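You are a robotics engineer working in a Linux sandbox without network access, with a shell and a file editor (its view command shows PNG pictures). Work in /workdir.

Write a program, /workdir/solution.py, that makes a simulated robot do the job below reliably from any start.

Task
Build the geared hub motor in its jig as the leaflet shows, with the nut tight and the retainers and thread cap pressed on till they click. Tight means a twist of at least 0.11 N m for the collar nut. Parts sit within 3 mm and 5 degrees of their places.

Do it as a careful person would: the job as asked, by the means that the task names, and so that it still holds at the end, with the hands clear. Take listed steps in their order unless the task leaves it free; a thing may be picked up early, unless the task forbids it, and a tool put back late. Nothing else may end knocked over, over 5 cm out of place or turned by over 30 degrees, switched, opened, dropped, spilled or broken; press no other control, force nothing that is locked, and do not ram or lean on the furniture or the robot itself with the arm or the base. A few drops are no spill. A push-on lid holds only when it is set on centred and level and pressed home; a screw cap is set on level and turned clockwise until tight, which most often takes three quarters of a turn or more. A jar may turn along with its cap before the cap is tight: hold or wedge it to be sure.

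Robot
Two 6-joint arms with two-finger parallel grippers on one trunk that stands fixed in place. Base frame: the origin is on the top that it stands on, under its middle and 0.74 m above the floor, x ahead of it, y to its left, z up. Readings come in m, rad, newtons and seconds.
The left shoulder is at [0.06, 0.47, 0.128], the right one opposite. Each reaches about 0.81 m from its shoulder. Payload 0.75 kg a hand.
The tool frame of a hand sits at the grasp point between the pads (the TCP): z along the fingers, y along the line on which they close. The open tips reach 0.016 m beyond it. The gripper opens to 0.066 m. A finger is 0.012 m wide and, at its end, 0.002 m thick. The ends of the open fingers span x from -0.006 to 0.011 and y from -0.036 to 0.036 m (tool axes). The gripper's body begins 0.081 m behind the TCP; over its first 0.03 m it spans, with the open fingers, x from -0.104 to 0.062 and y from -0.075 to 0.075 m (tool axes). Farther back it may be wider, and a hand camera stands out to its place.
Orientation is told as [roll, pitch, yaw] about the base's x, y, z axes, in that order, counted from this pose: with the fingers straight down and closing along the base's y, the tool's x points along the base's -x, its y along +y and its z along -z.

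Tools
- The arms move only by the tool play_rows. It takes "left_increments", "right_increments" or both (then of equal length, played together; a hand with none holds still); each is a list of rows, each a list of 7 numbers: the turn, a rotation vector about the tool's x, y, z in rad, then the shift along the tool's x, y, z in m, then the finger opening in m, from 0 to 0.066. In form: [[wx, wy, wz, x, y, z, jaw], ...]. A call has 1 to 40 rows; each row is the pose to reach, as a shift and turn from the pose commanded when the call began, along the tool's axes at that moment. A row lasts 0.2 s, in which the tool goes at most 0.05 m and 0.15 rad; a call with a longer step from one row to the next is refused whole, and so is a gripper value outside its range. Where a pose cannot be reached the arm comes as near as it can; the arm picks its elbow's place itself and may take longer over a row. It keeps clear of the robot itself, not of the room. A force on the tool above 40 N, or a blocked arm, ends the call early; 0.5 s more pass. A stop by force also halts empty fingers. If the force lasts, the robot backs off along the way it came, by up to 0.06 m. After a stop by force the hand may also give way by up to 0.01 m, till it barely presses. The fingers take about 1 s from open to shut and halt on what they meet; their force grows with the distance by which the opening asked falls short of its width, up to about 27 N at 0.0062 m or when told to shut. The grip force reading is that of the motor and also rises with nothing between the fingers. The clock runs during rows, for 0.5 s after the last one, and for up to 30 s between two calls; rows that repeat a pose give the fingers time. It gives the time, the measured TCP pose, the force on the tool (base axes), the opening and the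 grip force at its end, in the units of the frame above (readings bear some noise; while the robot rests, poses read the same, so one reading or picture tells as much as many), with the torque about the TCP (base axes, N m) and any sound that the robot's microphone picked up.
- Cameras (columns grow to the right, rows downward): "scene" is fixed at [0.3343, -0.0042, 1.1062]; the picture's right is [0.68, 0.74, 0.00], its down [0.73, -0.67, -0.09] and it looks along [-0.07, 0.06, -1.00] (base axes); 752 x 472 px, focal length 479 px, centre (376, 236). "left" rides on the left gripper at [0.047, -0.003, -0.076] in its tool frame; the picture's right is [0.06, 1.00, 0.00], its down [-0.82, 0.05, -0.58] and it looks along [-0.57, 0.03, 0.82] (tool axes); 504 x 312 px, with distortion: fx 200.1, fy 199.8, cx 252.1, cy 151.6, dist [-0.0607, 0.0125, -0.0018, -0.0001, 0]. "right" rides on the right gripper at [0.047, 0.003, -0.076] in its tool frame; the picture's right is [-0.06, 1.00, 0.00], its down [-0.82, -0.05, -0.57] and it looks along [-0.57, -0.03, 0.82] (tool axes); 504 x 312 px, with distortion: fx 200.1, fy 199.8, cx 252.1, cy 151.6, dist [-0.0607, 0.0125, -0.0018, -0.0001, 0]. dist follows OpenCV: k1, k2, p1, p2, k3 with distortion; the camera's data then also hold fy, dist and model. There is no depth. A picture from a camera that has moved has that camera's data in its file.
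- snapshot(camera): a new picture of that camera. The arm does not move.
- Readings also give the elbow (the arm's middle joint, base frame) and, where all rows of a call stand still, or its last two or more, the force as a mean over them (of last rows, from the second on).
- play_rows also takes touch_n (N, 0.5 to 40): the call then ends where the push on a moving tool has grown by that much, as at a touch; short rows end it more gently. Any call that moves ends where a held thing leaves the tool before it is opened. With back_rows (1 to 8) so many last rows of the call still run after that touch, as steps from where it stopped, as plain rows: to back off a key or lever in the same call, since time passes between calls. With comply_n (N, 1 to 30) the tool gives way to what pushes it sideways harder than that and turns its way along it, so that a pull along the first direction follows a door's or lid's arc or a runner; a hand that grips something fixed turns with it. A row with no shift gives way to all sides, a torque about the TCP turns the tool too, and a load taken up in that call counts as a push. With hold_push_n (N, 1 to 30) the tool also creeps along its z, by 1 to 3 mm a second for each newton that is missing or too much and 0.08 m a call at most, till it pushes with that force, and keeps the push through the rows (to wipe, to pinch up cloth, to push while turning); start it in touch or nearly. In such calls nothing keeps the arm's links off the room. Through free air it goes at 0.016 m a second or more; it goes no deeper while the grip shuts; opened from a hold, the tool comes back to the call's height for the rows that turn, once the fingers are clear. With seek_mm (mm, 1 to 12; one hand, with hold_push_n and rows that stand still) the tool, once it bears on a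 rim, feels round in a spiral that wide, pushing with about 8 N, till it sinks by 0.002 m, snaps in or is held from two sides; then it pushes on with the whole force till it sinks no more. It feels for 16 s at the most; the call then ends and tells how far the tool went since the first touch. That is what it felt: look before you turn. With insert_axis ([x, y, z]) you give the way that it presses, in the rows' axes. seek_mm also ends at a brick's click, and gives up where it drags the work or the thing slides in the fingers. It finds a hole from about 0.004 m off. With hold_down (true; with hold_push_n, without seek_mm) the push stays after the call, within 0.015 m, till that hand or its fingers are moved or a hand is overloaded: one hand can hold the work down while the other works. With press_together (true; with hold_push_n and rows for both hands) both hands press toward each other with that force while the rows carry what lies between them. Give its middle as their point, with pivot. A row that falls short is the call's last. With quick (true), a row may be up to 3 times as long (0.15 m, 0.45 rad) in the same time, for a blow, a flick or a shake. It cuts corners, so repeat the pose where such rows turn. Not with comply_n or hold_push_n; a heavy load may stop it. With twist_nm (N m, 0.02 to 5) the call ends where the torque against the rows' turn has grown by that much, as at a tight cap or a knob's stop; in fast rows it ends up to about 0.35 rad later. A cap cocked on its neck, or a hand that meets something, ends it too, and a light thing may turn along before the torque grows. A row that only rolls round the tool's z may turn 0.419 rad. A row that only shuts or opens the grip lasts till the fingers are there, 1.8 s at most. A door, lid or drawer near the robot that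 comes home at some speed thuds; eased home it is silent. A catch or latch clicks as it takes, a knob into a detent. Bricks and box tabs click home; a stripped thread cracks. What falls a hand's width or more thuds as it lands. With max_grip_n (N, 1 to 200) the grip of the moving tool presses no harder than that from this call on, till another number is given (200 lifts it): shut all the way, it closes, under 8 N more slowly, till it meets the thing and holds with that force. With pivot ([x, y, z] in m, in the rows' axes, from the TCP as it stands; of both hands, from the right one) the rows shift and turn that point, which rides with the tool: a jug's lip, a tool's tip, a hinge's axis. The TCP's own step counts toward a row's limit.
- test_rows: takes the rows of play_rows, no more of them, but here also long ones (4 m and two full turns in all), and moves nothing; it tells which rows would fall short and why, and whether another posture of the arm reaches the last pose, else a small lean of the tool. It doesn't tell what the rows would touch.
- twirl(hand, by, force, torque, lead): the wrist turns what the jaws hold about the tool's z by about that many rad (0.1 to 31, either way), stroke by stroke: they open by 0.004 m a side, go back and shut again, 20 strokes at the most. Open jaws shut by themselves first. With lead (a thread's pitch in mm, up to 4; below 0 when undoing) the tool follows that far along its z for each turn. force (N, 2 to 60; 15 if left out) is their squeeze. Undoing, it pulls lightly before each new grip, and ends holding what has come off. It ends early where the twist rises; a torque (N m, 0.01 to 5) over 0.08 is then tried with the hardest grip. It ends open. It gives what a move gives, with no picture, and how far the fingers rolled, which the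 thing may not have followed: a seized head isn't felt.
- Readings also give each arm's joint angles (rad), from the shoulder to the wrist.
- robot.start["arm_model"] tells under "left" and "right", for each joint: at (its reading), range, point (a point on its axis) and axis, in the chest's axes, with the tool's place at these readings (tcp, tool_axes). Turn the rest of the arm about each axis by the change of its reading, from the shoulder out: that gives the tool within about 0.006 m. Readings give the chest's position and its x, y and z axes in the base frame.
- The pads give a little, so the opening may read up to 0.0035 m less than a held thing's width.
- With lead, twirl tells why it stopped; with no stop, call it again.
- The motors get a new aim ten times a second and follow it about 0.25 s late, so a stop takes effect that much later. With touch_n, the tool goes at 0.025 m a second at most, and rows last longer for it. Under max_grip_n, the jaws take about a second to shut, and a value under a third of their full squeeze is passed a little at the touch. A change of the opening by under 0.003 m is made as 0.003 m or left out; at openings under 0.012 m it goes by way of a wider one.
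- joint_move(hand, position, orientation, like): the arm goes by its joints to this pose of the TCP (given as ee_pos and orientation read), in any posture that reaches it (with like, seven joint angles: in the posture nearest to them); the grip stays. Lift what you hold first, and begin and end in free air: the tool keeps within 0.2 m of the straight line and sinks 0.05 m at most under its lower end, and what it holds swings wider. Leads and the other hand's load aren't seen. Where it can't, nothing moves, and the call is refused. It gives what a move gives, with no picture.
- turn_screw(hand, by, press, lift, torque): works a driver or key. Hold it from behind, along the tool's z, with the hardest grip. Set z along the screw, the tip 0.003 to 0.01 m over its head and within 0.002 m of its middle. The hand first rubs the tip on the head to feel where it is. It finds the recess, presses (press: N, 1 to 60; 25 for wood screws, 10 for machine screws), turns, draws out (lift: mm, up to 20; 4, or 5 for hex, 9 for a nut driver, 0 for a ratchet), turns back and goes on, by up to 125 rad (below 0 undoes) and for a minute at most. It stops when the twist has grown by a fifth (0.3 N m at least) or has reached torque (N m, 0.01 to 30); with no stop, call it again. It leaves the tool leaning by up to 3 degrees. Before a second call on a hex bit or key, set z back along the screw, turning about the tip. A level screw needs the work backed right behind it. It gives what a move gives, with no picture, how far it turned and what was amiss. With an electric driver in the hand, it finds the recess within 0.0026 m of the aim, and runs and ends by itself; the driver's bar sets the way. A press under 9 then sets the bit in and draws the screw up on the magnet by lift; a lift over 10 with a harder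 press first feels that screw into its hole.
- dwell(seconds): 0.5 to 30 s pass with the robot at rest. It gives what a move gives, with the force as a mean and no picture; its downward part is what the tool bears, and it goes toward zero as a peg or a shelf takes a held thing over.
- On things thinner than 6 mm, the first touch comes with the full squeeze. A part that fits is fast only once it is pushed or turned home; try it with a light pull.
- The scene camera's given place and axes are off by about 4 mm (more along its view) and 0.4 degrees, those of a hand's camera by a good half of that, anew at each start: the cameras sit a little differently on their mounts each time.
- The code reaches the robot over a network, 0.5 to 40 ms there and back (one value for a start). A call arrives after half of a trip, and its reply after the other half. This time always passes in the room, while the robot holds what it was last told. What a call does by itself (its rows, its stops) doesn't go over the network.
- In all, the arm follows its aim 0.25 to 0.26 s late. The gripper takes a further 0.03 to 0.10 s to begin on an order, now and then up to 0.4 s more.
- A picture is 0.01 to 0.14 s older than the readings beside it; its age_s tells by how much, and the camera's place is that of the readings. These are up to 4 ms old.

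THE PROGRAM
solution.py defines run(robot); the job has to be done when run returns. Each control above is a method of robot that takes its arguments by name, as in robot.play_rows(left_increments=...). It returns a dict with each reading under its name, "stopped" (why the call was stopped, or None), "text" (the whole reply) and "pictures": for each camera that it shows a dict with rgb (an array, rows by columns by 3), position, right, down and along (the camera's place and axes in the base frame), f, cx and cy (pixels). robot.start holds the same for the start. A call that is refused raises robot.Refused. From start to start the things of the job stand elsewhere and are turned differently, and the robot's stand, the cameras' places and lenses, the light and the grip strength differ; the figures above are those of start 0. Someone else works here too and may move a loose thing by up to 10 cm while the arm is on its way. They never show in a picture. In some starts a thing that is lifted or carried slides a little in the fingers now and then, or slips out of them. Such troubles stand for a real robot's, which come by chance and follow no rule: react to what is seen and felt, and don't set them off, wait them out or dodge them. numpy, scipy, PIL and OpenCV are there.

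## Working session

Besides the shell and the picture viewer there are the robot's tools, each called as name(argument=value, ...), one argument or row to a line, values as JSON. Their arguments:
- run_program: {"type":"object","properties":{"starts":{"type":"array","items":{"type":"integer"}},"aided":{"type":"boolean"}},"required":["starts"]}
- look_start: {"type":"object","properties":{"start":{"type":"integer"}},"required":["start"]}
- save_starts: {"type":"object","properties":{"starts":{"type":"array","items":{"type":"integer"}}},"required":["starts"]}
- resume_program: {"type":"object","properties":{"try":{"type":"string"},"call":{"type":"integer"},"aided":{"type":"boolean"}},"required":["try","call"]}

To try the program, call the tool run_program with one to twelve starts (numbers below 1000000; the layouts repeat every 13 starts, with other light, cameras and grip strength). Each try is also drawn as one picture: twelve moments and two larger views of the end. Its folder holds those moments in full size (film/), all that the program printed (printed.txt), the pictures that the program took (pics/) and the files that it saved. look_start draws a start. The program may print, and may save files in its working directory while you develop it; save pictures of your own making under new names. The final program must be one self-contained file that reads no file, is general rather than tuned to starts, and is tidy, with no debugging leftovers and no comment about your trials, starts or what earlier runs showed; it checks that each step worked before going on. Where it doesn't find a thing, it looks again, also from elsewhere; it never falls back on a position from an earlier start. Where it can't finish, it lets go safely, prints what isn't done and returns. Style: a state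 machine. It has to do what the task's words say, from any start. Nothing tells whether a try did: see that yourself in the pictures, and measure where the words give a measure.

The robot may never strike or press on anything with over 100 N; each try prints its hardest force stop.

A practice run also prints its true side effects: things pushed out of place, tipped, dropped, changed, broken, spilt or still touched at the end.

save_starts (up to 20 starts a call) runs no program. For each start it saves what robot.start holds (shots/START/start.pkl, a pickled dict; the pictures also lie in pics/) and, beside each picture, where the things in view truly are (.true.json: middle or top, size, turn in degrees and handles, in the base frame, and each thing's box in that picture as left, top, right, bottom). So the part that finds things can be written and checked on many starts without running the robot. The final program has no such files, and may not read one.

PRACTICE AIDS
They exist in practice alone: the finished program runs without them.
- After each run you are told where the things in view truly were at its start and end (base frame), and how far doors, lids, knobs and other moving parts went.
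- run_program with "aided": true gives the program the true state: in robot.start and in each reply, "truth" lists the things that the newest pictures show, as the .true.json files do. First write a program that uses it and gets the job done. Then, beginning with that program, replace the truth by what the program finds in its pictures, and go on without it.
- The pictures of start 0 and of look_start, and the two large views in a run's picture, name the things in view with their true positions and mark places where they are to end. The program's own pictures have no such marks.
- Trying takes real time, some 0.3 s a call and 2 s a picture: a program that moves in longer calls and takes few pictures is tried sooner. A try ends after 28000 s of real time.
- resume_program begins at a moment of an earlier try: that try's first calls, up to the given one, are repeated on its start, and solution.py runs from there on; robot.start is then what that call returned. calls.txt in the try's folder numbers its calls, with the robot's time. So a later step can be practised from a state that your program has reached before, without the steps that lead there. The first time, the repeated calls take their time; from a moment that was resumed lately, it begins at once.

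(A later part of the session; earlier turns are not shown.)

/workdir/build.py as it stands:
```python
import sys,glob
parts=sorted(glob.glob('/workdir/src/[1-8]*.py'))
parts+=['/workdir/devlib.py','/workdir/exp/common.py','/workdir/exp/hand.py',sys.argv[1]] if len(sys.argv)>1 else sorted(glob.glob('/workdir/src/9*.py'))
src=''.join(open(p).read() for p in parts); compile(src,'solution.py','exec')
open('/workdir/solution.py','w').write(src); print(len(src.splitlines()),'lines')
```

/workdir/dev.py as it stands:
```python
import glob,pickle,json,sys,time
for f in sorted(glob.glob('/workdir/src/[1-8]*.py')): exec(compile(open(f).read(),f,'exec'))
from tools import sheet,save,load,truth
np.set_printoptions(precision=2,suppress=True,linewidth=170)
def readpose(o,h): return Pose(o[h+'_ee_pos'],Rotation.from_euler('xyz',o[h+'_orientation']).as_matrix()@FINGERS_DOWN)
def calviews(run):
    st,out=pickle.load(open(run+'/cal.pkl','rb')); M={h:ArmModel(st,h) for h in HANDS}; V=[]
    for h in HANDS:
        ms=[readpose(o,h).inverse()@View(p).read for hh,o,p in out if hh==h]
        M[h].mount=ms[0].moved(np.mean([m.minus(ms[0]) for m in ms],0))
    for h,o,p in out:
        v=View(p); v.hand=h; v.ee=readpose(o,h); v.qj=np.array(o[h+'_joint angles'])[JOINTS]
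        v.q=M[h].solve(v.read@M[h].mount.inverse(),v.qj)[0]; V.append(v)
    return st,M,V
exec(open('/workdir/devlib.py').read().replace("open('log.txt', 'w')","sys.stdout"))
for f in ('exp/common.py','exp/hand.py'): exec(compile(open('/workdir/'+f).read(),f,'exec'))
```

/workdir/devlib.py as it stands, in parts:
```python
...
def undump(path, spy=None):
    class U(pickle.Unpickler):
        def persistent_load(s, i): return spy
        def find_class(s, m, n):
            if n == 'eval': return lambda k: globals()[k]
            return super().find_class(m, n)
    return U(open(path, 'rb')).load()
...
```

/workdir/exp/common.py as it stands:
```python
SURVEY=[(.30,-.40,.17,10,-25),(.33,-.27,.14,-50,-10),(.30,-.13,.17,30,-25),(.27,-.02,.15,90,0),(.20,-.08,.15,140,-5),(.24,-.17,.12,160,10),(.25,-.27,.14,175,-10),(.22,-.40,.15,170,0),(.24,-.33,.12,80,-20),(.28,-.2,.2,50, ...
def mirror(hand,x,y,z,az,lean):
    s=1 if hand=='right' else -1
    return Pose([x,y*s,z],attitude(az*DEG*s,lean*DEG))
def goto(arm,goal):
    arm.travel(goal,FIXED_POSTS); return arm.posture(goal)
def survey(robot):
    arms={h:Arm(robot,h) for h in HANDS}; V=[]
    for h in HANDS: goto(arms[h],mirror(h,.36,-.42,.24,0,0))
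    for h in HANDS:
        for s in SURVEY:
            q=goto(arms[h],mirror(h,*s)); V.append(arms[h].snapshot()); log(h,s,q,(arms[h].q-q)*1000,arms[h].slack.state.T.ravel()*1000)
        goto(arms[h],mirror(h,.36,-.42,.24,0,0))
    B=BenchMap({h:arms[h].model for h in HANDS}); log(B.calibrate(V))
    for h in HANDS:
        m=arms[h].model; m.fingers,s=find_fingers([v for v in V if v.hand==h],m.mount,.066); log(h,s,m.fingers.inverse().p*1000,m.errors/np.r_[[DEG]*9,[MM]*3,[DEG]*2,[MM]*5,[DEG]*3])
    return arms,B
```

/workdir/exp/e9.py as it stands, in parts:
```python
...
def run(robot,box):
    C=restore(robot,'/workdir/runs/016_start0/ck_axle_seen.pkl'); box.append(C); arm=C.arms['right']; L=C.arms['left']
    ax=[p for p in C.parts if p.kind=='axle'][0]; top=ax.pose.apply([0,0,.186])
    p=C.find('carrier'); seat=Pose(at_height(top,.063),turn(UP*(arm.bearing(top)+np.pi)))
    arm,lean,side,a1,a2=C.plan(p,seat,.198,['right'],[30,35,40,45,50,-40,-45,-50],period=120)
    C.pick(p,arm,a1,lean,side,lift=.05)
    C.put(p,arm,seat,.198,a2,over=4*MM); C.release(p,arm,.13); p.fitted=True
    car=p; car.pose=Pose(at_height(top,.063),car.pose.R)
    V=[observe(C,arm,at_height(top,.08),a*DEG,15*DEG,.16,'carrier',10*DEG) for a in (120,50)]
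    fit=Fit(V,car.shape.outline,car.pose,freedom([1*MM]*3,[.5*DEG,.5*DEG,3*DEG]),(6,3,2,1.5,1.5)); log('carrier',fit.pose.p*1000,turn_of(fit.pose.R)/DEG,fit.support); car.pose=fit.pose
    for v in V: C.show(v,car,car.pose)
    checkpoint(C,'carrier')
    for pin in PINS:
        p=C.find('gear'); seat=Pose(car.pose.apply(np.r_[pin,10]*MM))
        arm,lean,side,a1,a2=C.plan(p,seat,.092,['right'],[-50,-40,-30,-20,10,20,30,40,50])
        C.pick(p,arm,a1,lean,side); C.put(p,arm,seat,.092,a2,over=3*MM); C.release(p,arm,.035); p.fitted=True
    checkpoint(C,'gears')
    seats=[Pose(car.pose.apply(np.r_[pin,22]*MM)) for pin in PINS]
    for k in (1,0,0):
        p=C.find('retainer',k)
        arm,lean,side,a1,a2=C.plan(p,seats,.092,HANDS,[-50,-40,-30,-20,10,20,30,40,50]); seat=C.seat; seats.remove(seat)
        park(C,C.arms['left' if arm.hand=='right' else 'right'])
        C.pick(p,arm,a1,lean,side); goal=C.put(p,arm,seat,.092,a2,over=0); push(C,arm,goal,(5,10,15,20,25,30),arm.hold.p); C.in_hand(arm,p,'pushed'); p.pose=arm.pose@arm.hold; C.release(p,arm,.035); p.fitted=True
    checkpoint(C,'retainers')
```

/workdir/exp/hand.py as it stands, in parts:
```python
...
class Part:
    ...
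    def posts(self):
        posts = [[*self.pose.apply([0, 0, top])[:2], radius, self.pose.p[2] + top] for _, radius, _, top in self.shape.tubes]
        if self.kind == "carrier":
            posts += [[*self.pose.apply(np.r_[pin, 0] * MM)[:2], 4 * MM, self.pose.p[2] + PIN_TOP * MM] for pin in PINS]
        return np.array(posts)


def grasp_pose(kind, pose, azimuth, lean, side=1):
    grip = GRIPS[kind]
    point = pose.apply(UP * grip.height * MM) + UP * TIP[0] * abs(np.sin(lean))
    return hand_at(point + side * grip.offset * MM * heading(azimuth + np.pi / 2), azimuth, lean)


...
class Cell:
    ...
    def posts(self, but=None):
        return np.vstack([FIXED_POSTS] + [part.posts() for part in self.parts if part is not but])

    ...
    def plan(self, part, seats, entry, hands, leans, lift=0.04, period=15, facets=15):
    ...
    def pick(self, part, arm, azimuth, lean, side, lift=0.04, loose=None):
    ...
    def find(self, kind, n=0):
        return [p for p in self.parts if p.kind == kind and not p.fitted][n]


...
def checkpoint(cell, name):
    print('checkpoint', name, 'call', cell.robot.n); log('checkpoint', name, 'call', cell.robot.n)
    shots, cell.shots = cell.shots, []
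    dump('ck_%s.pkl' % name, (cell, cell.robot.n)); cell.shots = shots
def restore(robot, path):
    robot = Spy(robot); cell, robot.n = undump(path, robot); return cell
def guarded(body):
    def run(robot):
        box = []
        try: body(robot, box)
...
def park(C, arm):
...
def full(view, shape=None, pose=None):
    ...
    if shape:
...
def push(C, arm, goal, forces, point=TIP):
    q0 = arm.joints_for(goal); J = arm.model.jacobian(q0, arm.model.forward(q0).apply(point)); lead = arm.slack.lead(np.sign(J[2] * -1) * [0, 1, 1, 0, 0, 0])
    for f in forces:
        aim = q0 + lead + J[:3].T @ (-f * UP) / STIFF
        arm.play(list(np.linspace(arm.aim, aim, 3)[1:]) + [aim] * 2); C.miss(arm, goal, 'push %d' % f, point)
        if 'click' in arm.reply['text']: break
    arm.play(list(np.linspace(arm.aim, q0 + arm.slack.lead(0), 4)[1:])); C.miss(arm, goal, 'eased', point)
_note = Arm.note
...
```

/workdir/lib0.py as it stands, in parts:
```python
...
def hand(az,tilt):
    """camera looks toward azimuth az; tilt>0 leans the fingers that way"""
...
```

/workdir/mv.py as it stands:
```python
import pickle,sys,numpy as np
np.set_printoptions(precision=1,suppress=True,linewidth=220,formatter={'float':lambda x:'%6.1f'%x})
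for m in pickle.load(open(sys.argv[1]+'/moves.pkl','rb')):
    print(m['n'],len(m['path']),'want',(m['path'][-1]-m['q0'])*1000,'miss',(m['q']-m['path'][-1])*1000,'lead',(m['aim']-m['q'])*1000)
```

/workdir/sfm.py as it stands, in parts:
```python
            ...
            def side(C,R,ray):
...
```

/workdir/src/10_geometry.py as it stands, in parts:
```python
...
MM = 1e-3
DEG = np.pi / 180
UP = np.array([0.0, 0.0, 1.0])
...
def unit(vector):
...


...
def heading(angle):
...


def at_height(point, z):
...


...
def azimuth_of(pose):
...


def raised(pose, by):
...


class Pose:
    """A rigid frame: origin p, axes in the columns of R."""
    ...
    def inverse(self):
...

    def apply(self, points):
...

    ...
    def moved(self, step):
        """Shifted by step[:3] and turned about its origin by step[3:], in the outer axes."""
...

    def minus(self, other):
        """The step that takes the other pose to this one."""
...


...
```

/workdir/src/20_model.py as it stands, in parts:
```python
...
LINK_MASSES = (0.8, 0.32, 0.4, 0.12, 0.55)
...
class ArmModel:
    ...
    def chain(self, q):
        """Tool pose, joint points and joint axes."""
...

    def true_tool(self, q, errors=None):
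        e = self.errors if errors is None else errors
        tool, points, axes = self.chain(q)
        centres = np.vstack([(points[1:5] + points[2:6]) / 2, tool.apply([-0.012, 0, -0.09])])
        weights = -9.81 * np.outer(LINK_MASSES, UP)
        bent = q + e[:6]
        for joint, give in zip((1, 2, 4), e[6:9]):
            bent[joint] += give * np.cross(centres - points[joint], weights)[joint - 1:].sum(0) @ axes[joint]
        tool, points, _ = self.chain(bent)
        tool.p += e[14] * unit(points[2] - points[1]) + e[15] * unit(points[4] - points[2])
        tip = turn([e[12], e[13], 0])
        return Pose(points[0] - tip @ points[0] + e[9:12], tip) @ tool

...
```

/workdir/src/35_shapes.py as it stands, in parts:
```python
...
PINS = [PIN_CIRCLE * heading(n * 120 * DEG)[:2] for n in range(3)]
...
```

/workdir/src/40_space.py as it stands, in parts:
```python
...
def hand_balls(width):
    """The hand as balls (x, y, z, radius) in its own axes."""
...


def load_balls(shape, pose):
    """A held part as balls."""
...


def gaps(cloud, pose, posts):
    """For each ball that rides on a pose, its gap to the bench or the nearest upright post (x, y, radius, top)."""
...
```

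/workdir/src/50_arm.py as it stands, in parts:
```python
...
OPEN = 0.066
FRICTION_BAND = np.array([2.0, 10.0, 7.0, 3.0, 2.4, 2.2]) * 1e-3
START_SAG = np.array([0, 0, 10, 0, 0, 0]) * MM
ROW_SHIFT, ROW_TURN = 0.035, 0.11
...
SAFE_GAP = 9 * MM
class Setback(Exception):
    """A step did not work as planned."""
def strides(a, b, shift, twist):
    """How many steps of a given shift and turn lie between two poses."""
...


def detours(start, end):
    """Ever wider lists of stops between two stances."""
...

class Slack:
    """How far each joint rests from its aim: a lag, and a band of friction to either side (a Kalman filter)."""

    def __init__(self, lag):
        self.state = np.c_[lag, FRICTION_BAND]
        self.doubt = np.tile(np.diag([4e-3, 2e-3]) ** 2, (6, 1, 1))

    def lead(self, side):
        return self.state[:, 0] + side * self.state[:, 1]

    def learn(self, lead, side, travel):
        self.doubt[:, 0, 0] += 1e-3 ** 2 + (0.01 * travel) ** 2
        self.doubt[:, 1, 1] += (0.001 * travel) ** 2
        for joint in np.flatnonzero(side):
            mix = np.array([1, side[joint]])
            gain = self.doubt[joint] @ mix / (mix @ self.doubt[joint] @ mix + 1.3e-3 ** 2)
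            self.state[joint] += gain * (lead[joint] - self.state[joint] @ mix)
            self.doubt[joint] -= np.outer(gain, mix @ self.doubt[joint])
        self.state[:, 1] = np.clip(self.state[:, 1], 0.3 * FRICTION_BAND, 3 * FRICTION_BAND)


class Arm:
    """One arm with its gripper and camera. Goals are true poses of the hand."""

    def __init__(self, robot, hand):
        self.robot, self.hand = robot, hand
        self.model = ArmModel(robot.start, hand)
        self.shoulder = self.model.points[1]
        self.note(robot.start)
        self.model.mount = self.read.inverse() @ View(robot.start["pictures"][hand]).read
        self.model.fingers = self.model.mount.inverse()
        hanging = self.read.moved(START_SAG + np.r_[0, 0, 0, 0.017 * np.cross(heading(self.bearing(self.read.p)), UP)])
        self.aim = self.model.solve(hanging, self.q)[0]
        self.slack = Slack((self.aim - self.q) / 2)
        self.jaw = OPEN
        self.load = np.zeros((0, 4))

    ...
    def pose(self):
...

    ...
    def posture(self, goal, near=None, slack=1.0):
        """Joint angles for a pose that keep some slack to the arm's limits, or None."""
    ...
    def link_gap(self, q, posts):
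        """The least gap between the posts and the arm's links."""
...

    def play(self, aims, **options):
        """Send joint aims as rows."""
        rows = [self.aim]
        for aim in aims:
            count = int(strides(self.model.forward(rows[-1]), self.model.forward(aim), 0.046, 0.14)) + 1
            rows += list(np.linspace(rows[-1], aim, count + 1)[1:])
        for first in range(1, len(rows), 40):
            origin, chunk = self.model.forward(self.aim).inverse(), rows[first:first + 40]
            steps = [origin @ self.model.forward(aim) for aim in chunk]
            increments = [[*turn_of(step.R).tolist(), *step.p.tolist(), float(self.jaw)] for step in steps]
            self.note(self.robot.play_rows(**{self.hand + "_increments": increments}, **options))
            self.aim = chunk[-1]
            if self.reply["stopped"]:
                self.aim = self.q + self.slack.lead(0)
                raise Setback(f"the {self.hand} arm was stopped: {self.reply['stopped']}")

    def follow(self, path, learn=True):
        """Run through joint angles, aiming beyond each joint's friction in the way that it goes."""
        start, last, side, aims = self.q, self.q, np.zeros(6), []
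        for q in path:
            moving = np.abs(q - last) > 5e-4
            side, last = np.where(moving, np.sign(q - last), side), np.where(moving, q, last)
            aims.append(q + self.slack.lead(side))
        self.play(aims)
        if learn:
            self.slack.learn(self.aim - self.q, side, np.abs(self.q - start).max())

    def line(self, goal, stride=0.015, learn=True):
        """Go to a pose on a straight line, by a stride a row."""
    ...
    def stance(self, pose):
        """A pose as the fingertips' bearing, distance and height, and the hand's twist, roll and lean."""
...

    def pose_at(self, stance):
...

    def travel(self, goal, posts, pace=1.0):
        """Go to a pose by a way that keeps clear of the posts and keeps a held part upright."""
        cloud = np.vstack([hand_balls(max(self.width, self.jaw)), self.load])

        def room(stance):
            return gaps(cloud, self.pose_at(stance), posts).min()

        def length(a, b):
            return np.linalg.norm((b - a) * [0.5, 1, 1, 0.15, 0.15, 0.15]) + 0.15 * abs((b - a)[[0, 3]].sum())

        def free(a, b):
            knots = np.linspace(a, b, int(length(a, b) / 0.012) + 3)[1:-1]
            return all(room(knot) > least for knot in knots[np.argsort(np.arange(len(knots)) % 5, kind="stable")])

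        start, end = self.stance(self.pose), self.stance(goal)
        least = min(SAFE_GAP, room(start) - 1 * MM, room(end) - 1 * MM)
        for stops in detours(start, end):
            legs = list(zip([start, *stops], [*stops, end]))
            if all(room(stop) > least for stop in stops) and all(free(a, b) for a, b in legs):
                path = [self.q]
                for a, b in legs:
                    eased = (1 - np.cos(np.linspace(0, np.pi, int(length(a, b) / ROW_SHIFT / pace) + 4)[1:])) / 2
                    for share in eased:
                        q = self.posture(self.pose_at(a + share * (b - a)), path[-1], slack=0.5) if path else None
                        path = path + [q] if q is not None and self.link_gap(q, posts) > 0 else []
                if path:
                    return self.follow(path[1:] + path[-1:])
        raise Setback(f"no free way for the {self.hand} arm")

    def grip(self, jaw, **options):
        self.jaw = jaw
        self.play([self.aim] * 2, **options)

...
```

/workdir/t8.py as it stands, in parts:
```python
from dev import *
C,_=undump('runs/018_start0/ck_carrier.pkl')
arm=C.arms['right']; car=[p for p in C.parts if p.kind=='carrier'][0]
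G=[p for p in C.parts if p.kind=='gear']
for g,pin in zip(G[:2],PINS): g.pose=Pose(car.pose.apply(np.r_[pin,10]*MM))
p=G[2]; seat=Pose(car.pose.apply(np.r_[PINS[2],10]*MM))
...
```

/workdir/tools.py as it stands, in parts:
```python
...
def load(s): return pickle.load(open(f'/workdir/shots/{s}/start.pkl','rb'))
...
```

```bash
cd /workdir; python -c "
from tools import *
for s in range(13):
    o=load(s); print(s,o['left_ee_pos'],o['left_orientation'],o['right_ee_pos'],o['right_orientation'],o['left_ft_force'],o['right_ft_force'])
"
```

```text
0 [0.3578, 0.2127, 0.226] [0.009, 0.014, -0.003] [0.3393, -0.0957, 0.225] [-0.014, 0.01, 0.005] [-0.4, 0.1, 0.4] [-0.5, 0.4, -0.2]
1 [0.2939, 0.1965, 0.3023] [0.012, 0.01, -0.002] [0.3389, -0.0972, 0.2251] [-0.012, 0.009, 0.005] [0.1, -1.0, -0.6] [-0.8, 0.4, -0.6]
2 [0.3059, 0.177, 0.2597] [0.014, 0.01, -0.004] [0.3292, -0.1255, 0.2252] [-0.014, 0.012, 0.005] [0.6, -0.2, 0.4] [-0.1, -0.3, -0.1]
3 [0.3159, 0.1574, 0.2256] [0.014, 0.009, -0.004] [0.3287, -0.1276, 0.2249] [-0.014, 0.011, 0.004] [0.0, 0.5, -0.1] [0.3, 0.0, -0.3]
4 [0.3331, 0.1154, 0.2459] [0.014, 0.011, -0.005] [0.3016, -0.1826, 0.2897] [-0.012, 0.01, 0.003] [0.5, 0.2, 0.3] [0.0, 0.8, -0.4]
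5 [0.3477, 0.231, 0.2265] [0.01, 0.01, -0.004] [0.282, -0.0592, 0.2628] [-0.014, 0.009, 0.005] [-0.1, 0.2, -0.1] [-0.1, 0.1, -0.4]
6 [0.3392, 0.0957, 0.2252] [0.014, 0.011, -0.005] [0.3533, -0.2218, 0.2262] [-0.011, 0.011, 0.003] [0.6, 0.5, -0.5] [0.8, -0.2, 0.1]
7 [0.3541, 0.2207, 0.2255] [0.01, 0.012, -0.004] [0.3239, -0.1384, 0.2256] [-0.012, 0.009, 0.005] [0.6, 0.8, 0.6] [0.0, 0.1, 0.1]
8 [0.3336, 0.2522, 0.2691] [0.01, 0.011, 0.0] [0.3364, -0.1049, 0.2252] [-0.014, 0.009, 0.003] [-0.5, -0.3, 0.3] [0.2, -0.5, -0.4]
9 [0.3508, 0.0365, 0.2254] [0.01, 0.007, -0.005] [0.302, -0.2897, 0.3022] [-0.011, 0.011, 0.002] [0.0, 0.9, -0.9] [-1.2, -0.1, -0.1]
10 [0.3319, 0.1178, 0.2558] [0.012, 0.012, -0.007] [0.3249, -0.1364, 0.2255] [-0.012, 0.011, 0.003] [0.5, -0.5, -0.1] [0.4, 0.1, -0.3]
11 [0.3153, 0.1579, 0.2254] [0.014, 0.01, -0.005] [0.3324, -0.1183, 0.2558] [-0.012, 0.007, 0.003] [-0.2, -0.8, 0.9] [0.6, -0.9, -0.2]
12 [0.3172, 0.2728, 0.3134] [0.009, 0.01, -0.002] [0.2869, -0.0331, 0.2709] [-0.014, 0.007, 0.006] [-0.2, 0.2, -0.1] [-0.2, 0.8, 0.4]
```

```bash
cd /workdir; python - <<'EOF'
s=open('src/50_arm.py').read()
a=s.index('    def travel(self'); b=s.index('    def grip(self')
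s=s[:a]+'''    def gate(self, pose, cloud, posts):
        """The nearby pose by which a tight spot is best entered or left."""
        best, first = pose, gaps(cloud, pose, posts).min()
        if first < 1.5 * SAFE_GAP:
            ways = [UP] + [unit(heading(azimuth_of(pose) + a) + rise * UP) for a in np.arange(12) * 30 * DEG for rise in (0, 1)]
            rated = []
            for way in ways:
                rooms = np.array([gaps(cloud, pose.moved(way * far), posts).min() for far in np.linspace(0.008, 0.048, 6)])
                if rooms.min() > min(first - 1 * MM, SAFE_GAP) and rooms[-1] > first:
                    rated.append((np.minimum(rooms, 2 * SAFE_GAP) @ [1, 1, 1, 1, 1, 5], pose.moved(way * 0.048)))
            rated.sort(key=lambda entry: -entry[0])
            best = next((gate for _, gate in rated if self.posture(gate, slack=0.5) is not None), pose)
        return best

    def travel(self, goal, posts, pace=1.0):
        """Go to a pose by a way that keeps clear of the posts and keeps a held part upright."""
        cloud = np.vstack([hand_balls(max(self.width, self.jaw)), self.load])

        def room(stance):
            return gaps(cloud, self.pose_at(stance), posts).min()

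        def length(a, b):
            return np.linalg.norm((b - a) * [0.5, 1, 1, 0.15, 0.15, 0.15]) + 0.15 * abs((b - a)[[0, 3]].sum())

        def free(a, b):
            knots = np.linspace(a, b, int(length(a, b) / 0.012) + 3)[1:-1]
            return all(room(knot) > least for knot in knots[np.argsort(np.arange(len(knots)) % 5, kind="stable")])

        def joint_path(stops):
            path = [self.q]
            for a, b in zip(stops, stops[1:]):
                count = int(length(a, b) / ROW_SHIFT / pace) + 4 if length(a, b) > 1 * MM else 1
                for share in (1 - np.cos(np.linspace(0, np.pi, count)[1:])) / 2:
                    path.append(self.posture(self.pose_at(a + share * (b - a)), path[-1], slack=0.1))
                    if path[-1] is None or self.link_gap(path[-1], posts) < 0:
                        return None
            return path[1:] + path[-1:]

        if strides(self.pose, goal, 0.008, 0.03) < 1:
            return self.line(goal)
        entrance = self.gate(goal, cloud, posts)
        start, end = self.stance(self.gate(self.pose, cloud, posts)), self.stance(entrance)
        least = min(SAFE_GAP, room(start) - 1 * MM, room(end) - 1 * MM)
        for stops in detours(start, end):
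            if all(room(stop) > least for stop in stops) and all(map(free, [start, *stops], [*stops, end])):
                path = joint_path([self.stance(self.pose), start, *stops, end])
                if path:
                    self.follow(path)
                    return None if entrance is goal else self.line(goal, 0.01)
        raise Setback(f"no free way for the {self.hand} arm")

'''+s[b:]
a=s.index('class Slack'); b=s.index('class Arm:')
s=s[:a]+'''class Slack:
    """How far each joint rests from its aim: a sag, a lag and a band of friction to either side (a Kalman filter)."""

    def __init__(self, model):
        self.model = model
        self.state = np.c_[JOINT_LAG, FRICTION_BAND]
        self.doubt = np.tile(np.diag([4e-3, 1e-3]) ** 2, (6, 1, 1))

    def lead(self, q, side=0):
        return JOINT_SAG * self.model.weight_torques(q) + self.state[:, 0] + side * self.state[:, 1]

    def learn(self, q, lead, side, travel):
        self.doubt[:, 0, 0] += 1e-3 ** 2 + (0.005 * travel) ** 2
        self.doubt[:, 1, 1] += (0.0005 * travel) ** 2
        surprise = lead - self.lead(q, side)
        for joint in np.flatnonzero(side):
            mix = np.array([1, side[joint]])
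            gain = self.doubt[joint] @ mix / (mix @ self.doubt[joint] @ mix + 2e-3 ** 2)
            self.state[joint] += gain * surprise[joint]
            self.doubt[joint] -= np.outer(gain, mix @ self.doubt[joint])
        self.state[:, 1] = np.clip(self.state[:, 1], 0.5 * FRICTION_BAND, 2 * FRICTION_BAND)


'''+s[b:]
s=s.replace("FRICTION_BAND = np.array([2.0, 10.0, 7.0, 3.0, 2.4, 2.2]) * 1e-3\n","FRICTION_BAND = np.array([2.1, 10.5, 7.5, 2.5, 3.5, 2.2]) * 1e-3\nJOINT_LAG = np.array([0, -6, 0, 0, 9, 0]) * 1e-3\nJOINT_SAG = np.array([0, -1.8, -5.5, -2, -4.5, 0]) * 1e-3\n")
s=s.replace("Slack((self.aim - self.q) / 2)","Slack(self.model)").replace("self.q + self.slack.lead(0)","self.q + self.slack.lead(self.q)").replace("q + self.slack.lead(side)","q + self.slack.lead(q, side)")
s=s.replace("self.slack.learn(self.aim - self.q, side,","self.slack.learn(self.q, self.aim - self.q, side,")
open('src/50_arm.py','w').write(s)
s=open('src/20_model.py').read()
a=s.index('    def true_tool'); b=s.index("        tool, points, _ = self.chain(bent)")
s=s[:a]+'''    def weight_torques(self, q):
        """The torque that the arm's own weight puts on each joint."""
        tool, points, axes = self.chain(q)
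        centres = np.vstack([(points[1:5] + points[2:6]) / 2, tool.apply([-0.012, 0, -0.09])])
        levers = np.triu(np.ones((6, 5)), -1)[..., None] * (centres - points[:, None]) * np.array(LINK_MASSES)[:, None]
        moments = 9.81 * levers.sum(1)
        return moments[:, 0] * axes[:, 1] - moments[:, 1] * axes[:, 0]

    def true_tool(self, q, errors=None):
        e = self.errors if errors is None else errors
        bent = q + e[:6]
        bent[[1, 2, 4]] += e[6:9] * self.weight_torques(q)[[1, 2, 4]]
'''+s[b:]
open('src/20_model.py','w').write(s)
s=open('exp/hand.py').read()
s=s.replace("arm.slack.lead(np.sign","arm.slack.lead(q0, np.sign").replace("arm.slack.lead(0)","arm.slack.lead(q0)")
s=s.replace("cell, robot.n = undump(path, robot); return cell","""cell, robot.n = undump(path, robot)
    for a in cell.arms.values():
        if not hasattr(a.slack, 'model'): a.slack = Slack(a.model)
    return cell""")
open('exp/hand.py','w').write(s)
EOF
cat >> t8.py <<'EOF'
M=arm.model;q=arm.q
tool,points,axes=M.chain(q)
centres=np.vstack([(points[1:5]+points[2:6])/2,tool.apply([-0.012,0,-0.09])]); w=-9.81*np.outer(LINK_MASSES,UP)
print(np.array([np.cross(centres-points[j],w)[max(j-1,0):].sum(0)@axes[j] for j in range(6)]),M.weight_torques(q))
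EOF
sed -i 's/^arm.follow=.*/arm.follow=lambda path,learn=1:print("found",len(path))/' t8.py; python t8.py | tail -4
python - <<'EOF'
s=open('/workdir/exp/e9.py').read()
a=s.index("    p=C.find('carrier')"); b=s.index("    for pin in PINS:")
s=s[:a]+"    car=[p for p in C.parts if p.kind=='carrier'][0]\n"+s[b:]
s=s.replace('016_start0/ck_axle_seen','018_start0/ck_carrier')
open('/workdir/exp/e10.py','w').write(s)
EOF
python build.py exp/e10.py
```

```text
[ 1.41  0.54  0.11  1.47  0.   -0.52] 5.932583007961512 [ 1.6   0.82  0.74 -0.49  1.73 -1.33]
no free way for the right arm
2.8221592903137207
[ 0.    2.47  2.14 -0.03 -0.27  0.  ] [ 0.    2.47  2.14 -0.03 -0.27  0.  ]
1257 lines
```

resume_program(
  try="018_start0",
  call=187,
)

```text
start 0: the program ran to its end; ended at 377 s after 82 calls; force stops 1, the hardest at 50 N; side effects: none; picture: runs/019_start0/film.png
truly, at the start (base frame, m): drive cover middle [0.31, -0.119, 0.009], turned 90.0 degrees; sealed bearing middle [0.157, -0.111, 0.005], turned 121.0 degrees; long axle middle [0.065, -0.235, 0.101], turned 90.0 degrees; planet carrier middle [0.295, -0.278, 0.019], turned 61.0 degrees; planet gear middle [0.158, -0.186, 0.006], turned 77.0 degrees; planet gear middle [0.198, -0.254, 0.006], turned 71.0 degrees; planet gear middle [0.101, -0.345, 0.006], turned 58.0 degrees; rotor bell middle [0.065, -0.15, 0.034], turned 90.0 degrees; small stator middle [0.3, 0.19, 0.019], turned 85.0 degrees; hub shell middle [0.013, 0.153, 0.046], turned 70.0 degrees; top cover middle [0.309, 0.307, 0.008], turned 93.0 degrees; sealed bearing middle [0.178, 0.17, 0.005], turned 122.0 degrees; dust seal middle [0.206, 0.344, 0.005], turned 107.0 degrees; brass spacer middle [0.208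, 0.233, 0.007], turned 60.0 degrees; thick washer middle [0.2, 0.425, 0.016], turned 90.0 degrees; gear retainer middle [0.272, 0.124, 0.005], turned 80.0 degrees
truly, at the end (base frame, m): 
 line 1249, in run
    C.pick(p,arm,a1,lean,side); C.put(p,arm,seat,.092,a2,over=3*MM); C.release(p,arm,.035); p.fitted=True
    ~~~~~~^^^^^^^^^^^^^^^^^^^^
  File "solution.py", line 1095, in pick
    arm.line(goal, 0.006); self.miss(arm, goal, 'grasp')
    ~~~~~~~~^^^^^^^^^^^^^
  File "solution.py", line 822, in line
    self.follow(path[1:], learn)
    ~~~~~~~~~~~^^^^^^^^^^^^^^^^^
  File "solution.py", line 1225, in follow
    _follow(self, path, learn)
    ~~~~~~~^^^^^^^^^^^^^^^^^^^
  File "solution.py", line 811, in follow
    self.play(aims)
    ~~~~~~~~~^^^^^^
  File "solution.py", line 802, in play
    raise Setback(f"the {self.hand} arm was stopped: {self.reply['stopped']}")
<run_path>.Setback: the right arm was stopped: stopped in row 3 (right hand): the force on the tool passed its limit at 50 N (the readings are from after the stop); the commanded pose is now the measured one

calls 269
```

```bash
cd /workdir; grep -v "look\|^  File\|^    \|at down" runs/019_start0/log.txt | cut -c1-170 | tail -32
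```

```text
  fit [3.04 1.04 0.   0.   0.   0.  ] support 0.50 129
  in hand [-0.57 -0.01  0.01] [ 0.   -2.53 -0.02] support 0.60 129 width 34.4
  at hover miss [  7.01  -1.55 -12.8 ] deg [ 0.37 -0.49 -0.06] call 210 F [-0.9 -1.6  0.1]
  in hand [0.86 0.02 0.73] [-0.01  1.53  0.04] support 0.72 129 width 34.2
  at near miss [  3.28  -3.59 -10.07] deg [-0.88 -0.16 -0.02] call 212 F [ 0.8  4.9 -0.5]
  at near miss [ 1.26 -0.14 -1.65] deg [ 0.24 -0.21  0.17] call 218 F [ 1.4  0.6 -0.2]
  part z [163.28  11.96  62.35] None 
  lies at [162.61  11.56  62.63] tilt [ 0.33 -0.87] support 0.13 144
plan gear right lean 30 side 1 take 255 put 150 merits 1.82 1.68 1.4 s
  fit [ 0.92 -0.32  0.    0.    0.    0.  ] support 0.47 144
  at above miss [-1.56  7.17  2.39] deg [ 0.24 -0.61 -0.24] call 228 F [ 2.3  3.  -1.4]
  at above miss [-0.58  0.22  0.95] deg [-0.42  0.54 -0.96] call 233 F [-1.1 -2.5  0.4]
  at grasp miss [ 0.54 -0.12 -2.78] deg [-0.69  0.19 -0.49] call 234 F [ 0.   0.9 22.3]
  at grasp miss [0.   0.57 0.06] deg [ 0.02 -0.05 -0.46] call 238 F [ 0.  -0.5 -0.5]
  at shut miss [-0.53  0.77 -0.15] deg [ 0.05  0.05 -0.51] call 239 F [-0.5 -0.7  0. ]
  width 34.4 force 27.1
  fit [-0.66 -0.05  0.    0.    0.    0.  ] support 0.55 132
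  in hand [-0.36 -0.09  0.02] [ 0.33 -1.62 -0.18] support 0.61 132 width 34.4
  at hover miss [-22.   -34.93 -17.03] deg [-0.15 -0.92  1.15] call 245 F [ 0.3 -2.7  0.7]
  in hand [0.28 0.04 0.16] [-0.19  1.03  0.1 ] support 0.67 132 width 34.4
  at near miss [-14.63 -37.22 -21.  ] deg [-0.6  -0.99  1.07] call 247 F [0.8 3.  1.3]
  at near miss [-21.26 -60.79 -23.2 ] deg [ 0.89 -2.88 -3.42] call 253 F [ 2.6  4.  -1.2]
  part z [169.64 -39.71  43.07] None 
  lies at [170.6  -38.81  41.68] tilt [-4.33  0.68] support 0.05 144
plan gear right lean -30 side 1 take 60 put 165 merits 2.11 1.46 0.4 s
  fit [0. 0. 0. 0. 0. 0.] support 0.00 0
  at above miss [ 51.78 133.72  24.96] deg [ 1.58 -0.72 -1.5 ] call 262 F [ 0.8  3.9 -1.2]
  at above miss [0.77 2.44 1.71] deg [ 0.15  0.06 -0.02] call 268 F [2.3 3.1 0.1]
  SAYS ['stops so far: 1, the hardest at 50 N', 'stopped in row 3 (right hand): the force on the tool passed its limit at 50 N (the readings are from after the stop); the
Traceback (most recent call last):
<run_path>.Setback: the right arm was stopped: stopped in row 3 (right hand): the force on the tool passed its limit at 50 N (the readings are from after the stop); the c
```

View /workdir/runs/019_start0/film.png

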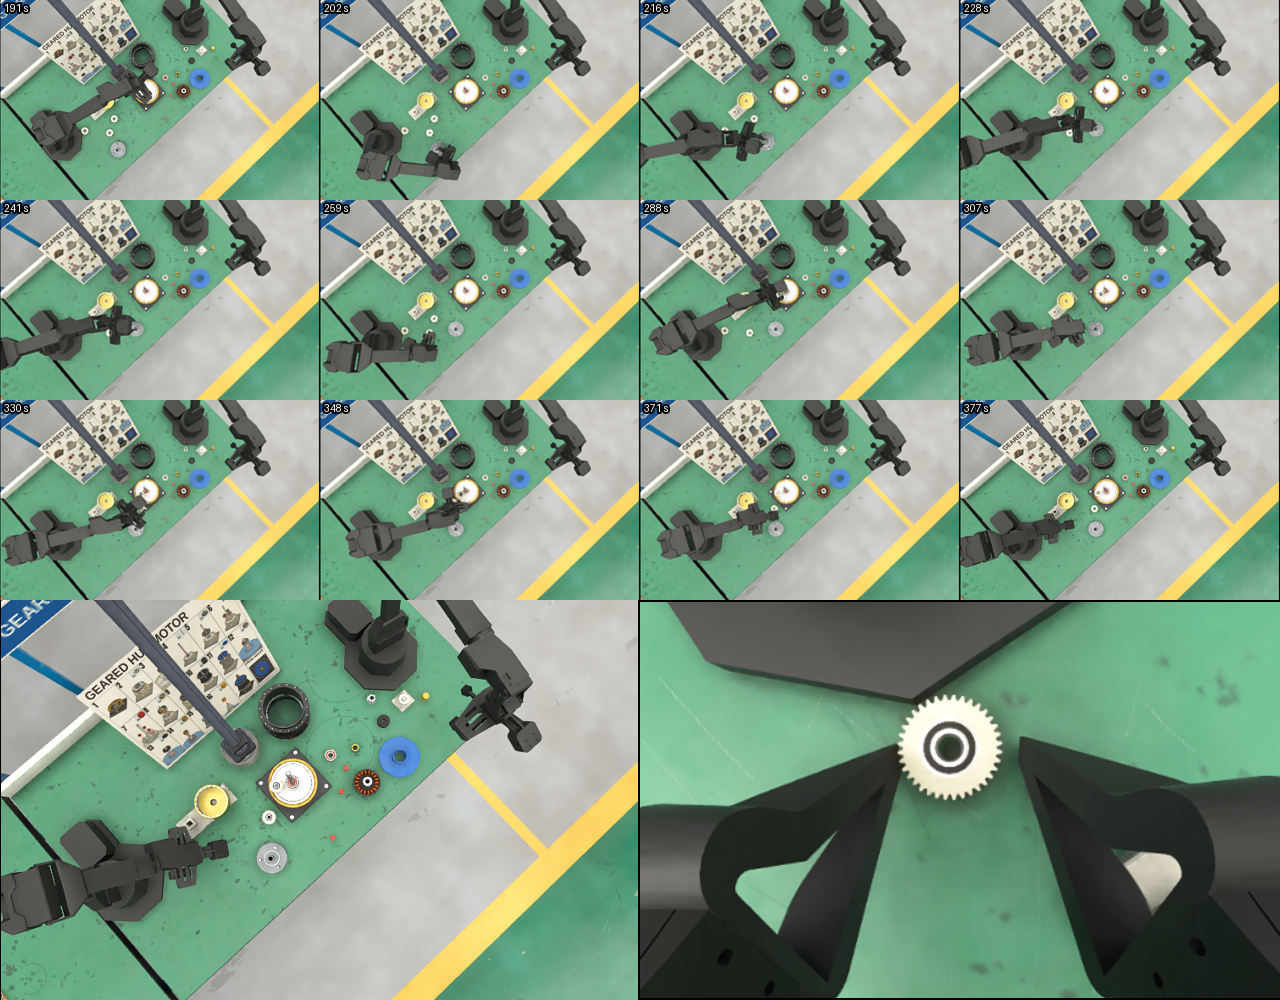

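```bash
cd /workdir; for r in 016 017 018 019; do echo == $r; wc -l runs/${r}_start0/calls.txt; sed -n '1,2p;148,156p' runs/${r}_start0/calls.txt | tr '\n' ';'; echo; done; sed -n '183,192p' runs/018_start0/calls.txt; sed -n '183,192p' runs/019_start0/calls.txt; head -12 runs/019_start0/log.txt | cut -c1-150; ls runs/018_start0 runs/018_start0/film
```

```text
== 016
173 runs/016_start0/calls.txt
1 1.9 s play_rows;2 4.7 s play_rows;148 188.3 s snapshot;149 191.1 s play_rows;150 191.1 s snapshot;151 201.3 s play_rows;152 201.4 s snapshot;153 202.5 s play_rows;154 203.2 s play_rows;155 204.5 s play_rows;156 205.7 s play_rows;
== 017
221 runs/017_start0/calls.txt
1 1.9 s play_rows;2 4.7 s play_rows;148 188.3 s snapshot;149 191.1 s play_rows;150 191.1 s snapshot;151 201.9 s play_rows;152 204.2 s play_rows;153 204.2 s snapshot;154 205.6 s play_rows;155 206.7 s play_rows;156 208.1 s play_rows;
== 018
245 runs/018_start0/calls.txt
1 1.9 s play_rows;2 4.7 s play_rows;148 188.3 s snapshot;149 191.1 s play_rows;150 191.1 s snapshot;151 199.0 s play_rows;152 199.0 s snapshot;153 200.3 s play_rows;154 201.1 s play_rows;155 201.8 s play_rows;156 203.1 s play_rows;
== 019
269 runs/019_start0/calls.txt
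1 1.9 s play_rows;2 4.7 s play_rows;148 188.3 s snapshot;149 191.1 s play_rows;150 191.1 s snapshot;151 199.0 s play_rows;152 199.0 s snapshot;153 200.3 s play_rows;154 201.1 s play_rows;155 201.8 s play_rows;156 203.1 s play_rows;
183 243.2 s play_rows
184 246.8 s play_rows
185 246.8 s snapshot
186 251.2 s play_rows
187 251.2 s snapshot
188 261.4 s play_rows
189 262.1 s play_rows
190 262.2 s snapshot
191 263.5 s play_rows
192 264.2 s play_rows
183 241.1 s play_rows
184 244.7 s play_rows
185 244.7 s snapshot
186 249.1 s play_rows
187 249.1 s snapshot
188 258.9 s play_rows
189 259.6 s play_rows
190 259.6 s snapshot
191 262.1 s play_rows
192 262.9 s play_rows
plan gear right lean 30 side 1 take 225 put 75 merits 1.81 1.88 1.1 s
  look over gear n9 jump [ 0.02  0.02 -0.07 -0.03 -0.23 -0.04] left [ 0.01  0.01 -0.05]
  fit [ 1.77 -1.21  0.    0.    0.    0.  ] support 0.39 132
  at above miss [-22.93  -2.93  -9.37] deg [ 0.18 -0.08 -2.13] call 191 F [11.4 -6.4  9.6]
  at above miss [-4.04 -1.5  -1.44] deg [-0.11 -0.15 -0.23] call 197 F [-0.9 -2.  -0.1]
  at grasp miss [ 0.08  2.65 -2.81] deg [ 0.45 -0.46 -0.1 ] call 198 F [-1.1 -2.3  4.5]
  at grasp miss [-1.31 -0.86 -2.64] deg [-0.12  0.37  0.12] call 204 F [1.7 2.3 7.7]
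  at shut miss [-0.25 -1.87 -2.43] deg [-0.26  0.37 -0.57] call 205 F [ 0.  -1.1  6. ]
  width 34.4 force 26.2
  look shut n0 jump [0. 0. 0. 0. 0. 0.] left [0. 0. 0.]
  fit [3.04 1.04 0.   0.   0.   0.  ] support 0.50 129
  look lifted n0 jump [0. 0. 0. 0. 0. 0.] left [0. 0. 0.]
runs/018_start0:
calls.txt
ck_carrier.pkl
film
film.png
log.txt
moves.pkl
pics
printed.txt
shots.pkl
solution.py
tiles.png

runs/018_start0/film:
00_191s.png
01_202s.png
02_216s.png
03_228s.png
04_241s.png
05_261s.png
06_261s.png
07_279s.png
08_299s.png
09_315s.png
10_333s.png
11_344s.png
```

```bash
cd /workdir; paste <(sed -n '156,187p' runs/018_start0/calls.txt) <(sed -n '156,187p' runs/019_start0/calls.txt) | head -24; python mv.py runs/018_start0 | sed -n 7,12p; python - <<'EOF'
import pickle,numpy as np
np.set_printoptions(precision=2,suppress=True)
for m in pickle.load(open('/workdir/runs/018_start0/moves.pkl','rb')):
    if m['n'] in (160,161,162,163): print(m['n']); print(m['path'][::3])
EOF
```

```text
156 203.1 s play_rows	156 203.1 s play_rows
157 203.8 s play_rows	157 203.8 s play_rows
158 205.0 s play_rows	158 205.0 s play_rows
159 205.0 s snapshot	159 205.0 s snapshot
160 207.0 s play_rows	160 207.0 s play_rows
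161 207.0 s snapshot	161 207.0 s snapshot
162 216.1 s play_rows	162 216.1 s play_rows
163 220.1 s play_rows	163 218.4 s play_rows
164 220.1 s snapshot	164 218.4 s snapshot
165 221.2 s play_rows	165 219.5 s play_rows
166 221.9 s play_rows	166 220.2 s play_rows
167 222.6 s play_rows	167 220.9 s play_rows
168 223.4 s play_rows	168 221.7 s play_rows
169 224.1 s play_rows	169 222.4 s play_rows
170 224.8 s play_rows	170 223.1 s play_rows
171 225.5 s play_rows	171 223.8 s play_rows
172 226.7 s play_rows	172 225.0 s play_rows
173 228.4 s play_rows	173 226.5 s play_rows
174 229.9 s play_rows	174 228.1 s play_rows
175 231.7 s play_rows	175 229.8 s play_rows
176 233.4 s play_rows	176 231.5 s play_rows
177 235.2 s play_rows	177 233.3 s play_rows
178 236.9 s play_rows	178 235.0 s play_rows
179 238.2 s play_rows	179 236.3 s play_rows
160 7 want [  -0.3  -86.2  -50.0    3.0  133.9   25.8] miss [  -0.0    2.1    1.9   -3.2   -1.7    2.7] lead [  -0.3  -34.2  -18.7    8.8   14.2    4.5]
163 57 want [ 897.1 -270.8 -172.8 -476.9 -876.6 3344.1] miss [   3.7   -1.3   14.6    4.5    9.8    5.3] lead [  -1.2   -5.0  -33.3    3.4    3.9   -8.1]
165 1 want [  -3.4    3.0    9.8  -11.9  -35.0    5.1] miss [  -5.4    0.9    2.0    6.9   -0.6   -5.1] lead [  -1.4   -5.9  -15.3  -12.2   -3.3    5.2]
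166 1 want [   9.4    0.0    0.0  -19.5    0.3   19.9] miss [   2.0   -0.2    1.1  -11.6   -1.9   13.4] lead [  -2.6  -19.2  -25.4   -0.4    2.1   -8.3]
167 1 want [   1.4    0.0    0.0    0.3    2.5    3.1] miss [  -1.1   -0.0    0.1   -0.5   -2.4   -2.7] lead [  -0.4  -19.3  -24.4    1.1    6.3   -0.5]
168 1 want [   1.1    0.0    0.0    0.5    2.3    2.7] miss [  -0.5    0.1   -1.0    6.3    5.9    0.1] lead [  -0.4  -19.5  -23.3   -0.2   -0.3   -1.8]
160
[[ 0.54  0.45  1.73  0.21  1.64 -2.92]
 [ 0.54  0.41  1.71  0.21  1.7  -2.91]
 [ 0.54  0.38  1.68  0.21  1.76 -2.9 ]]
163
[[ 0.54  0.38  1.69  0.21  1.76 -2.89]
 [ 0.53  0.37  1.69  0.24  1.75 -2.85]
 [ 0.49  0.34  1.7   0.31  1.74 -2.75]
 [ 0.45  0.3   1.73  0.41  1.71 -2.6 ]
 [ 0.4   0.22  1.79  0.52  1.63 -2.41]
 [ 0.36  0.11  1.89  0.64  1.52 -2.19]
 [ 0.35 -0.03  2.    0.73  1.35 -1.94]
 [ 0.4  -0.18  2.1   0.77  1.15 -1.63]
 [ 0.5  -0.32  2.17  0.7   0.93 -1.22]
 [ 0.66 -0.39  2.18  0.45  0.76 -0.69]
 [ 0.82 -0.41  2.15  0.08  0.71 -0.11]
 [ 0.94 -0.4   2.11 -0.19  0.75  0.31]
 [ 1.   -0.38  2.07 -0.31  0.81  0.51]
 [ 1.01 -0.37  2.06 -0.33  0.82  0.55]
 [ 1.06 -0.31  2.01 -0.32  0.81  0.54]
 [ 1.16 -0.2   1.89 -0.31  0.81  0.51]
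 [ 1.28 -0.07  1.74 -0.29  0.83  0.49]
 [ 1.38  0.04  1.6  -0.28  0.86  0.46]
 [ 1.44  0.1   1.52 -0.27  0.88  0.45]]
```

```bash
cd /workdir
python - <<'EOF'
s=open('src/50_arm.py').read()
s=s.replace("self.aim = self.q + self.slack.lead(self.q)","self.aim = self.q")
open('src/50_arm.py','w').write(s)
s=open('exp/hand.py').read()
s=s.replace("        if not hasattr(a.slack, 'model')","        assert np.abs(np.array(robot.start[a.hand + '_ee_pos']) - a.read.p).max() < .004 and abs(robot.start[a.hand + '_gripper_width'] - a.width) < .003, 'replay diverged'\n        if not hasattr(a.slack, 'model')")
open('exp/hand.py','w').write(s)
EOF
cat > t8.py <<'EOF'
from dev import *
C,_=undump('runs/018_start0/ck_carrier.pkl')
arm=C.arms['right']; car=[p for p in C.parts if p.kind=='carrier'][0]
G=[p for p in C.parts if p.kind=='gear']
for g,pin in zip(G[:2],PINS): g.pose=Pose(car.pose.apply(np.r_[pin,10]*MM))
p=G[2]; seat=Pose(car.pose.apply(np.r_[PINS[2],10]*MM))
a=raised(grasp_pose('gear',p.pose,60*DEG,-30*DEG),.04); b=raised(grasp_pose('gear',seat,165*DEG,-30*DEG),.031)
arm.q=arm.posture(a); arm.jaw=0; arm.width=.034; arm.load=load_balls(p.shape,a.inverse()@raised(p.pose,.04))
cloud=np.vstack([hand_balls(.034),arm.load]); posts=C.posts(p)
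g=arm.gate(b,cloud,posts); print(g.minus(b)*1000, gaps(cloud,g,posts).min())
k=gaps(cloud,b,posts).argmin(); print(cloud[k]*1000,k,len(cloud),len(arm.load))
for az in range(0,360,30):
    way=heading(az*DEG); print(az,np.array([gaps(cloud,b.moved(way*f),posts).min() for f in np.linspace(.008,.048,6)])*1000,arm.posture(b.moved(way*.048),slack=.5) is not None)
print(np.array([gaps(cloud,b.moved(UP*f),posts).min() for f in np.linspace(.008,.1,6)])*1000)
EOF
python t8.py
```

```text
[-32.78  -8.78  33.94   0.     0.     0.  ] 0.010228059746325017
[15.32  6.91 28.31  0.  ] 1003 1039 45
0 [ 2.63  0.1  -5.09 -5.36 -4.59 -5.18] True
30 [4.83 5.35 6.2  5.   2.72 2.19] False
60 [ 8.45 11.94 12.64 16.68 22.53 26.09] False
90 [11.78 12.07 12.47 16.39 22.58 29.65] False
120 [13.07 12.07 12.45 16.36 22.54 27.54] False
150 [13.14 12.07 11.81  7.51  4.44  2.93] False
180 [12.15 12.07  5.42 -2.47 -9.31 -9.31] True
210 [ 9.8  12.07  8.74  2.87 -2.8  -8.3 ] True
240 [  6.11   7.23  10.63   4.38  -3.4  -11.08] True
270 [ 3.14 -0.34 -0.73  1.98 -0.72 -7.07] True
300 [-0.09 -2.36  1.34  2.21 -2.78 -5.42] True
330 [ 0.6  -3.82  1.97  1.68 -1.22 -2.7 ] True
[7.58 7.58 7.58 7.58 7.58 9.79]
```

```bash
cd /workdir; sed -i 's/\[-50,-40,-30,-20,10,20,30,40,50\]/[10,20,30,40,50]/' exp/e10.py; python build.py exp/e10.py
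```

```text
1258 lines
```

resume_program(
  try="018_start0",
  call=187,
)

```text
start 0: the program ran to its end; ended at 249 s after 0 calls; force stops 0; side effects: none; picture: runs/020_start0/film.png
truly, at the start (base frame, m): drive cover middle [0.31, -0.119, 0.009], turned 90.0 degrees; sealed bearing middle [0.157, -0.111, 0.005], turned 121.0 degrees; long axle middle [0.065, -0.235, 0.101], turned 90.0 degrees; planet carrier middle [0.295, -0.278, 0.019], turned 61.0 degrees; planet gear middle [0.158, -0.186, 0.006], turned 77.0 degrees; planet gear middle [0.198, -0.254, 0.006], turned 71.0 degrees; planet gear middle [0.101, -0.345, 0.006], turned 58.0 degrees; rotor bell middle [0.065, -0.15, 0.034], turned 90.0 degrees; small stator middle [0.3, 0.19, 0.019], turned 85.0 degrees; hub shell middle [0.013, 0.153, 0.046], turned 70.0 degrees; top cover middle [0.309, 0.307, 0.008], turned 93.0 degrees; sealed bearing middle [0.178, 0.17, 0.005], turned 122.0 degrees; dust seal middle [0.206, 0.344, 0.005], turned 107.0 degrees; brass spacer middle [0.208, 0.233, 0.007], turned 60.0 degrees; thick washer middle [0.2, 0.425, 0.016], turned 90.0 degrees; gear retainer middle [0.272, 0.124, 0.005], turned 80.0 degrees
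truly, at the end (base frame, m): drive cover middle [0.17, 0.04, 0.049], turned 105.0 degrees; sealed bearing middle [0.17, 0.04, 0.055], turned 151.0 degrees; long axle middle [0.17, 0.04, 0.105], turned 89.0 degrees; planet carrier middle [0.278, -0.136, 0.019], turned -94.0 degrees; planet gear middle [0.198, -0.254, 0.006], turned 71.0 degrees; rotor bell middle [0.065, -0.15, 0.034], turned 90.0 degrees; small stator middle [0.3, 0.19, 0.019], turned 85.0 degrees; hub shell middle [0.013, 0.153, 0.046], turned 70.0 degrees; top cover middle [0.309, 0.307, 0.008], turned 93.0 degrees; sealed bearing middle [0.178, 0.17, 0.005], turned 122.0 degrees; dust seal middle [0.206, 0.344, 0.005], turned 107.0 degrees; brass spacer middle [0.208, 0.233, 0.007], turned 60.0 degrees; thick washer middle [0.2, 0.425, 0.016], turned 90.0 degrees; gear retainer middle [0.272, 0.124, 0.005], turned 80.0 degrees; gear retainer middle [0.349, 0.021, 0.005], turned 97.0 degrees; gear retainer middle [0.232, 0.178, 0.005], turned 99.0 degrees
Traceback (most recent call last):
  File "solution.py", line 1177, in run
    try: body(robot, box)
         ~~~~^^^^^^^^^^^^
  File "solution.py", line 1244, in run
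    C=restore(robot,'/workdir/runs/018_start0/ck_carrier.pkl'); box.append(C); arm=C.arms['right']; L=C.arms['left']
  File "solution.py", line 1171, in restore
    assert np.abs(np.array(robot.start[a.hand + '_ee_pos']) - a.read.p).max() < .004 and abs(robot.start[a.hand + '_gripper_width'] - a.width) < .003, 'replay diverged'
           ^^^^^^^^^^^^^^^^^^^^^^^^^^^^^^^^^^^^^^^^^^^^^^^^^^^^^^^^^^^^^^^^^^^^^^^^^^^^^^^^^^^^^^^^^^^^^^^^^^^^^^^^^^^^^^^^^^^^^^^^^^^^^^^^^^^^^^^^^^
AssertionError: replay diverged
```

```bash
cd /workdir; sed 's/\[-50,-40,-30,-20,10,20,30,40,50\]/[10,20,30,40,50]/' exp/e9.py > exp/e11.py; cat >> exp/e11.py <<'EOF'
    arm=C.arms['right']; park(C,L)
    p=C.find('bell'); seat=Pose(at_height(top,.073))
    arm,lean,side,a1,a2=C.plan(p,seat,.198,['right'],[-30,-20,-10,0,10,20,30])
    C.pick(p,arm,a1,lean,side,lift=.05); full(C.shots[-1][0],p.shape,C.shots[-1][2])
    checkpoint(C,'bell_held')
EOF
python build.py exp/e11.py
```

```text
1271 lines
```

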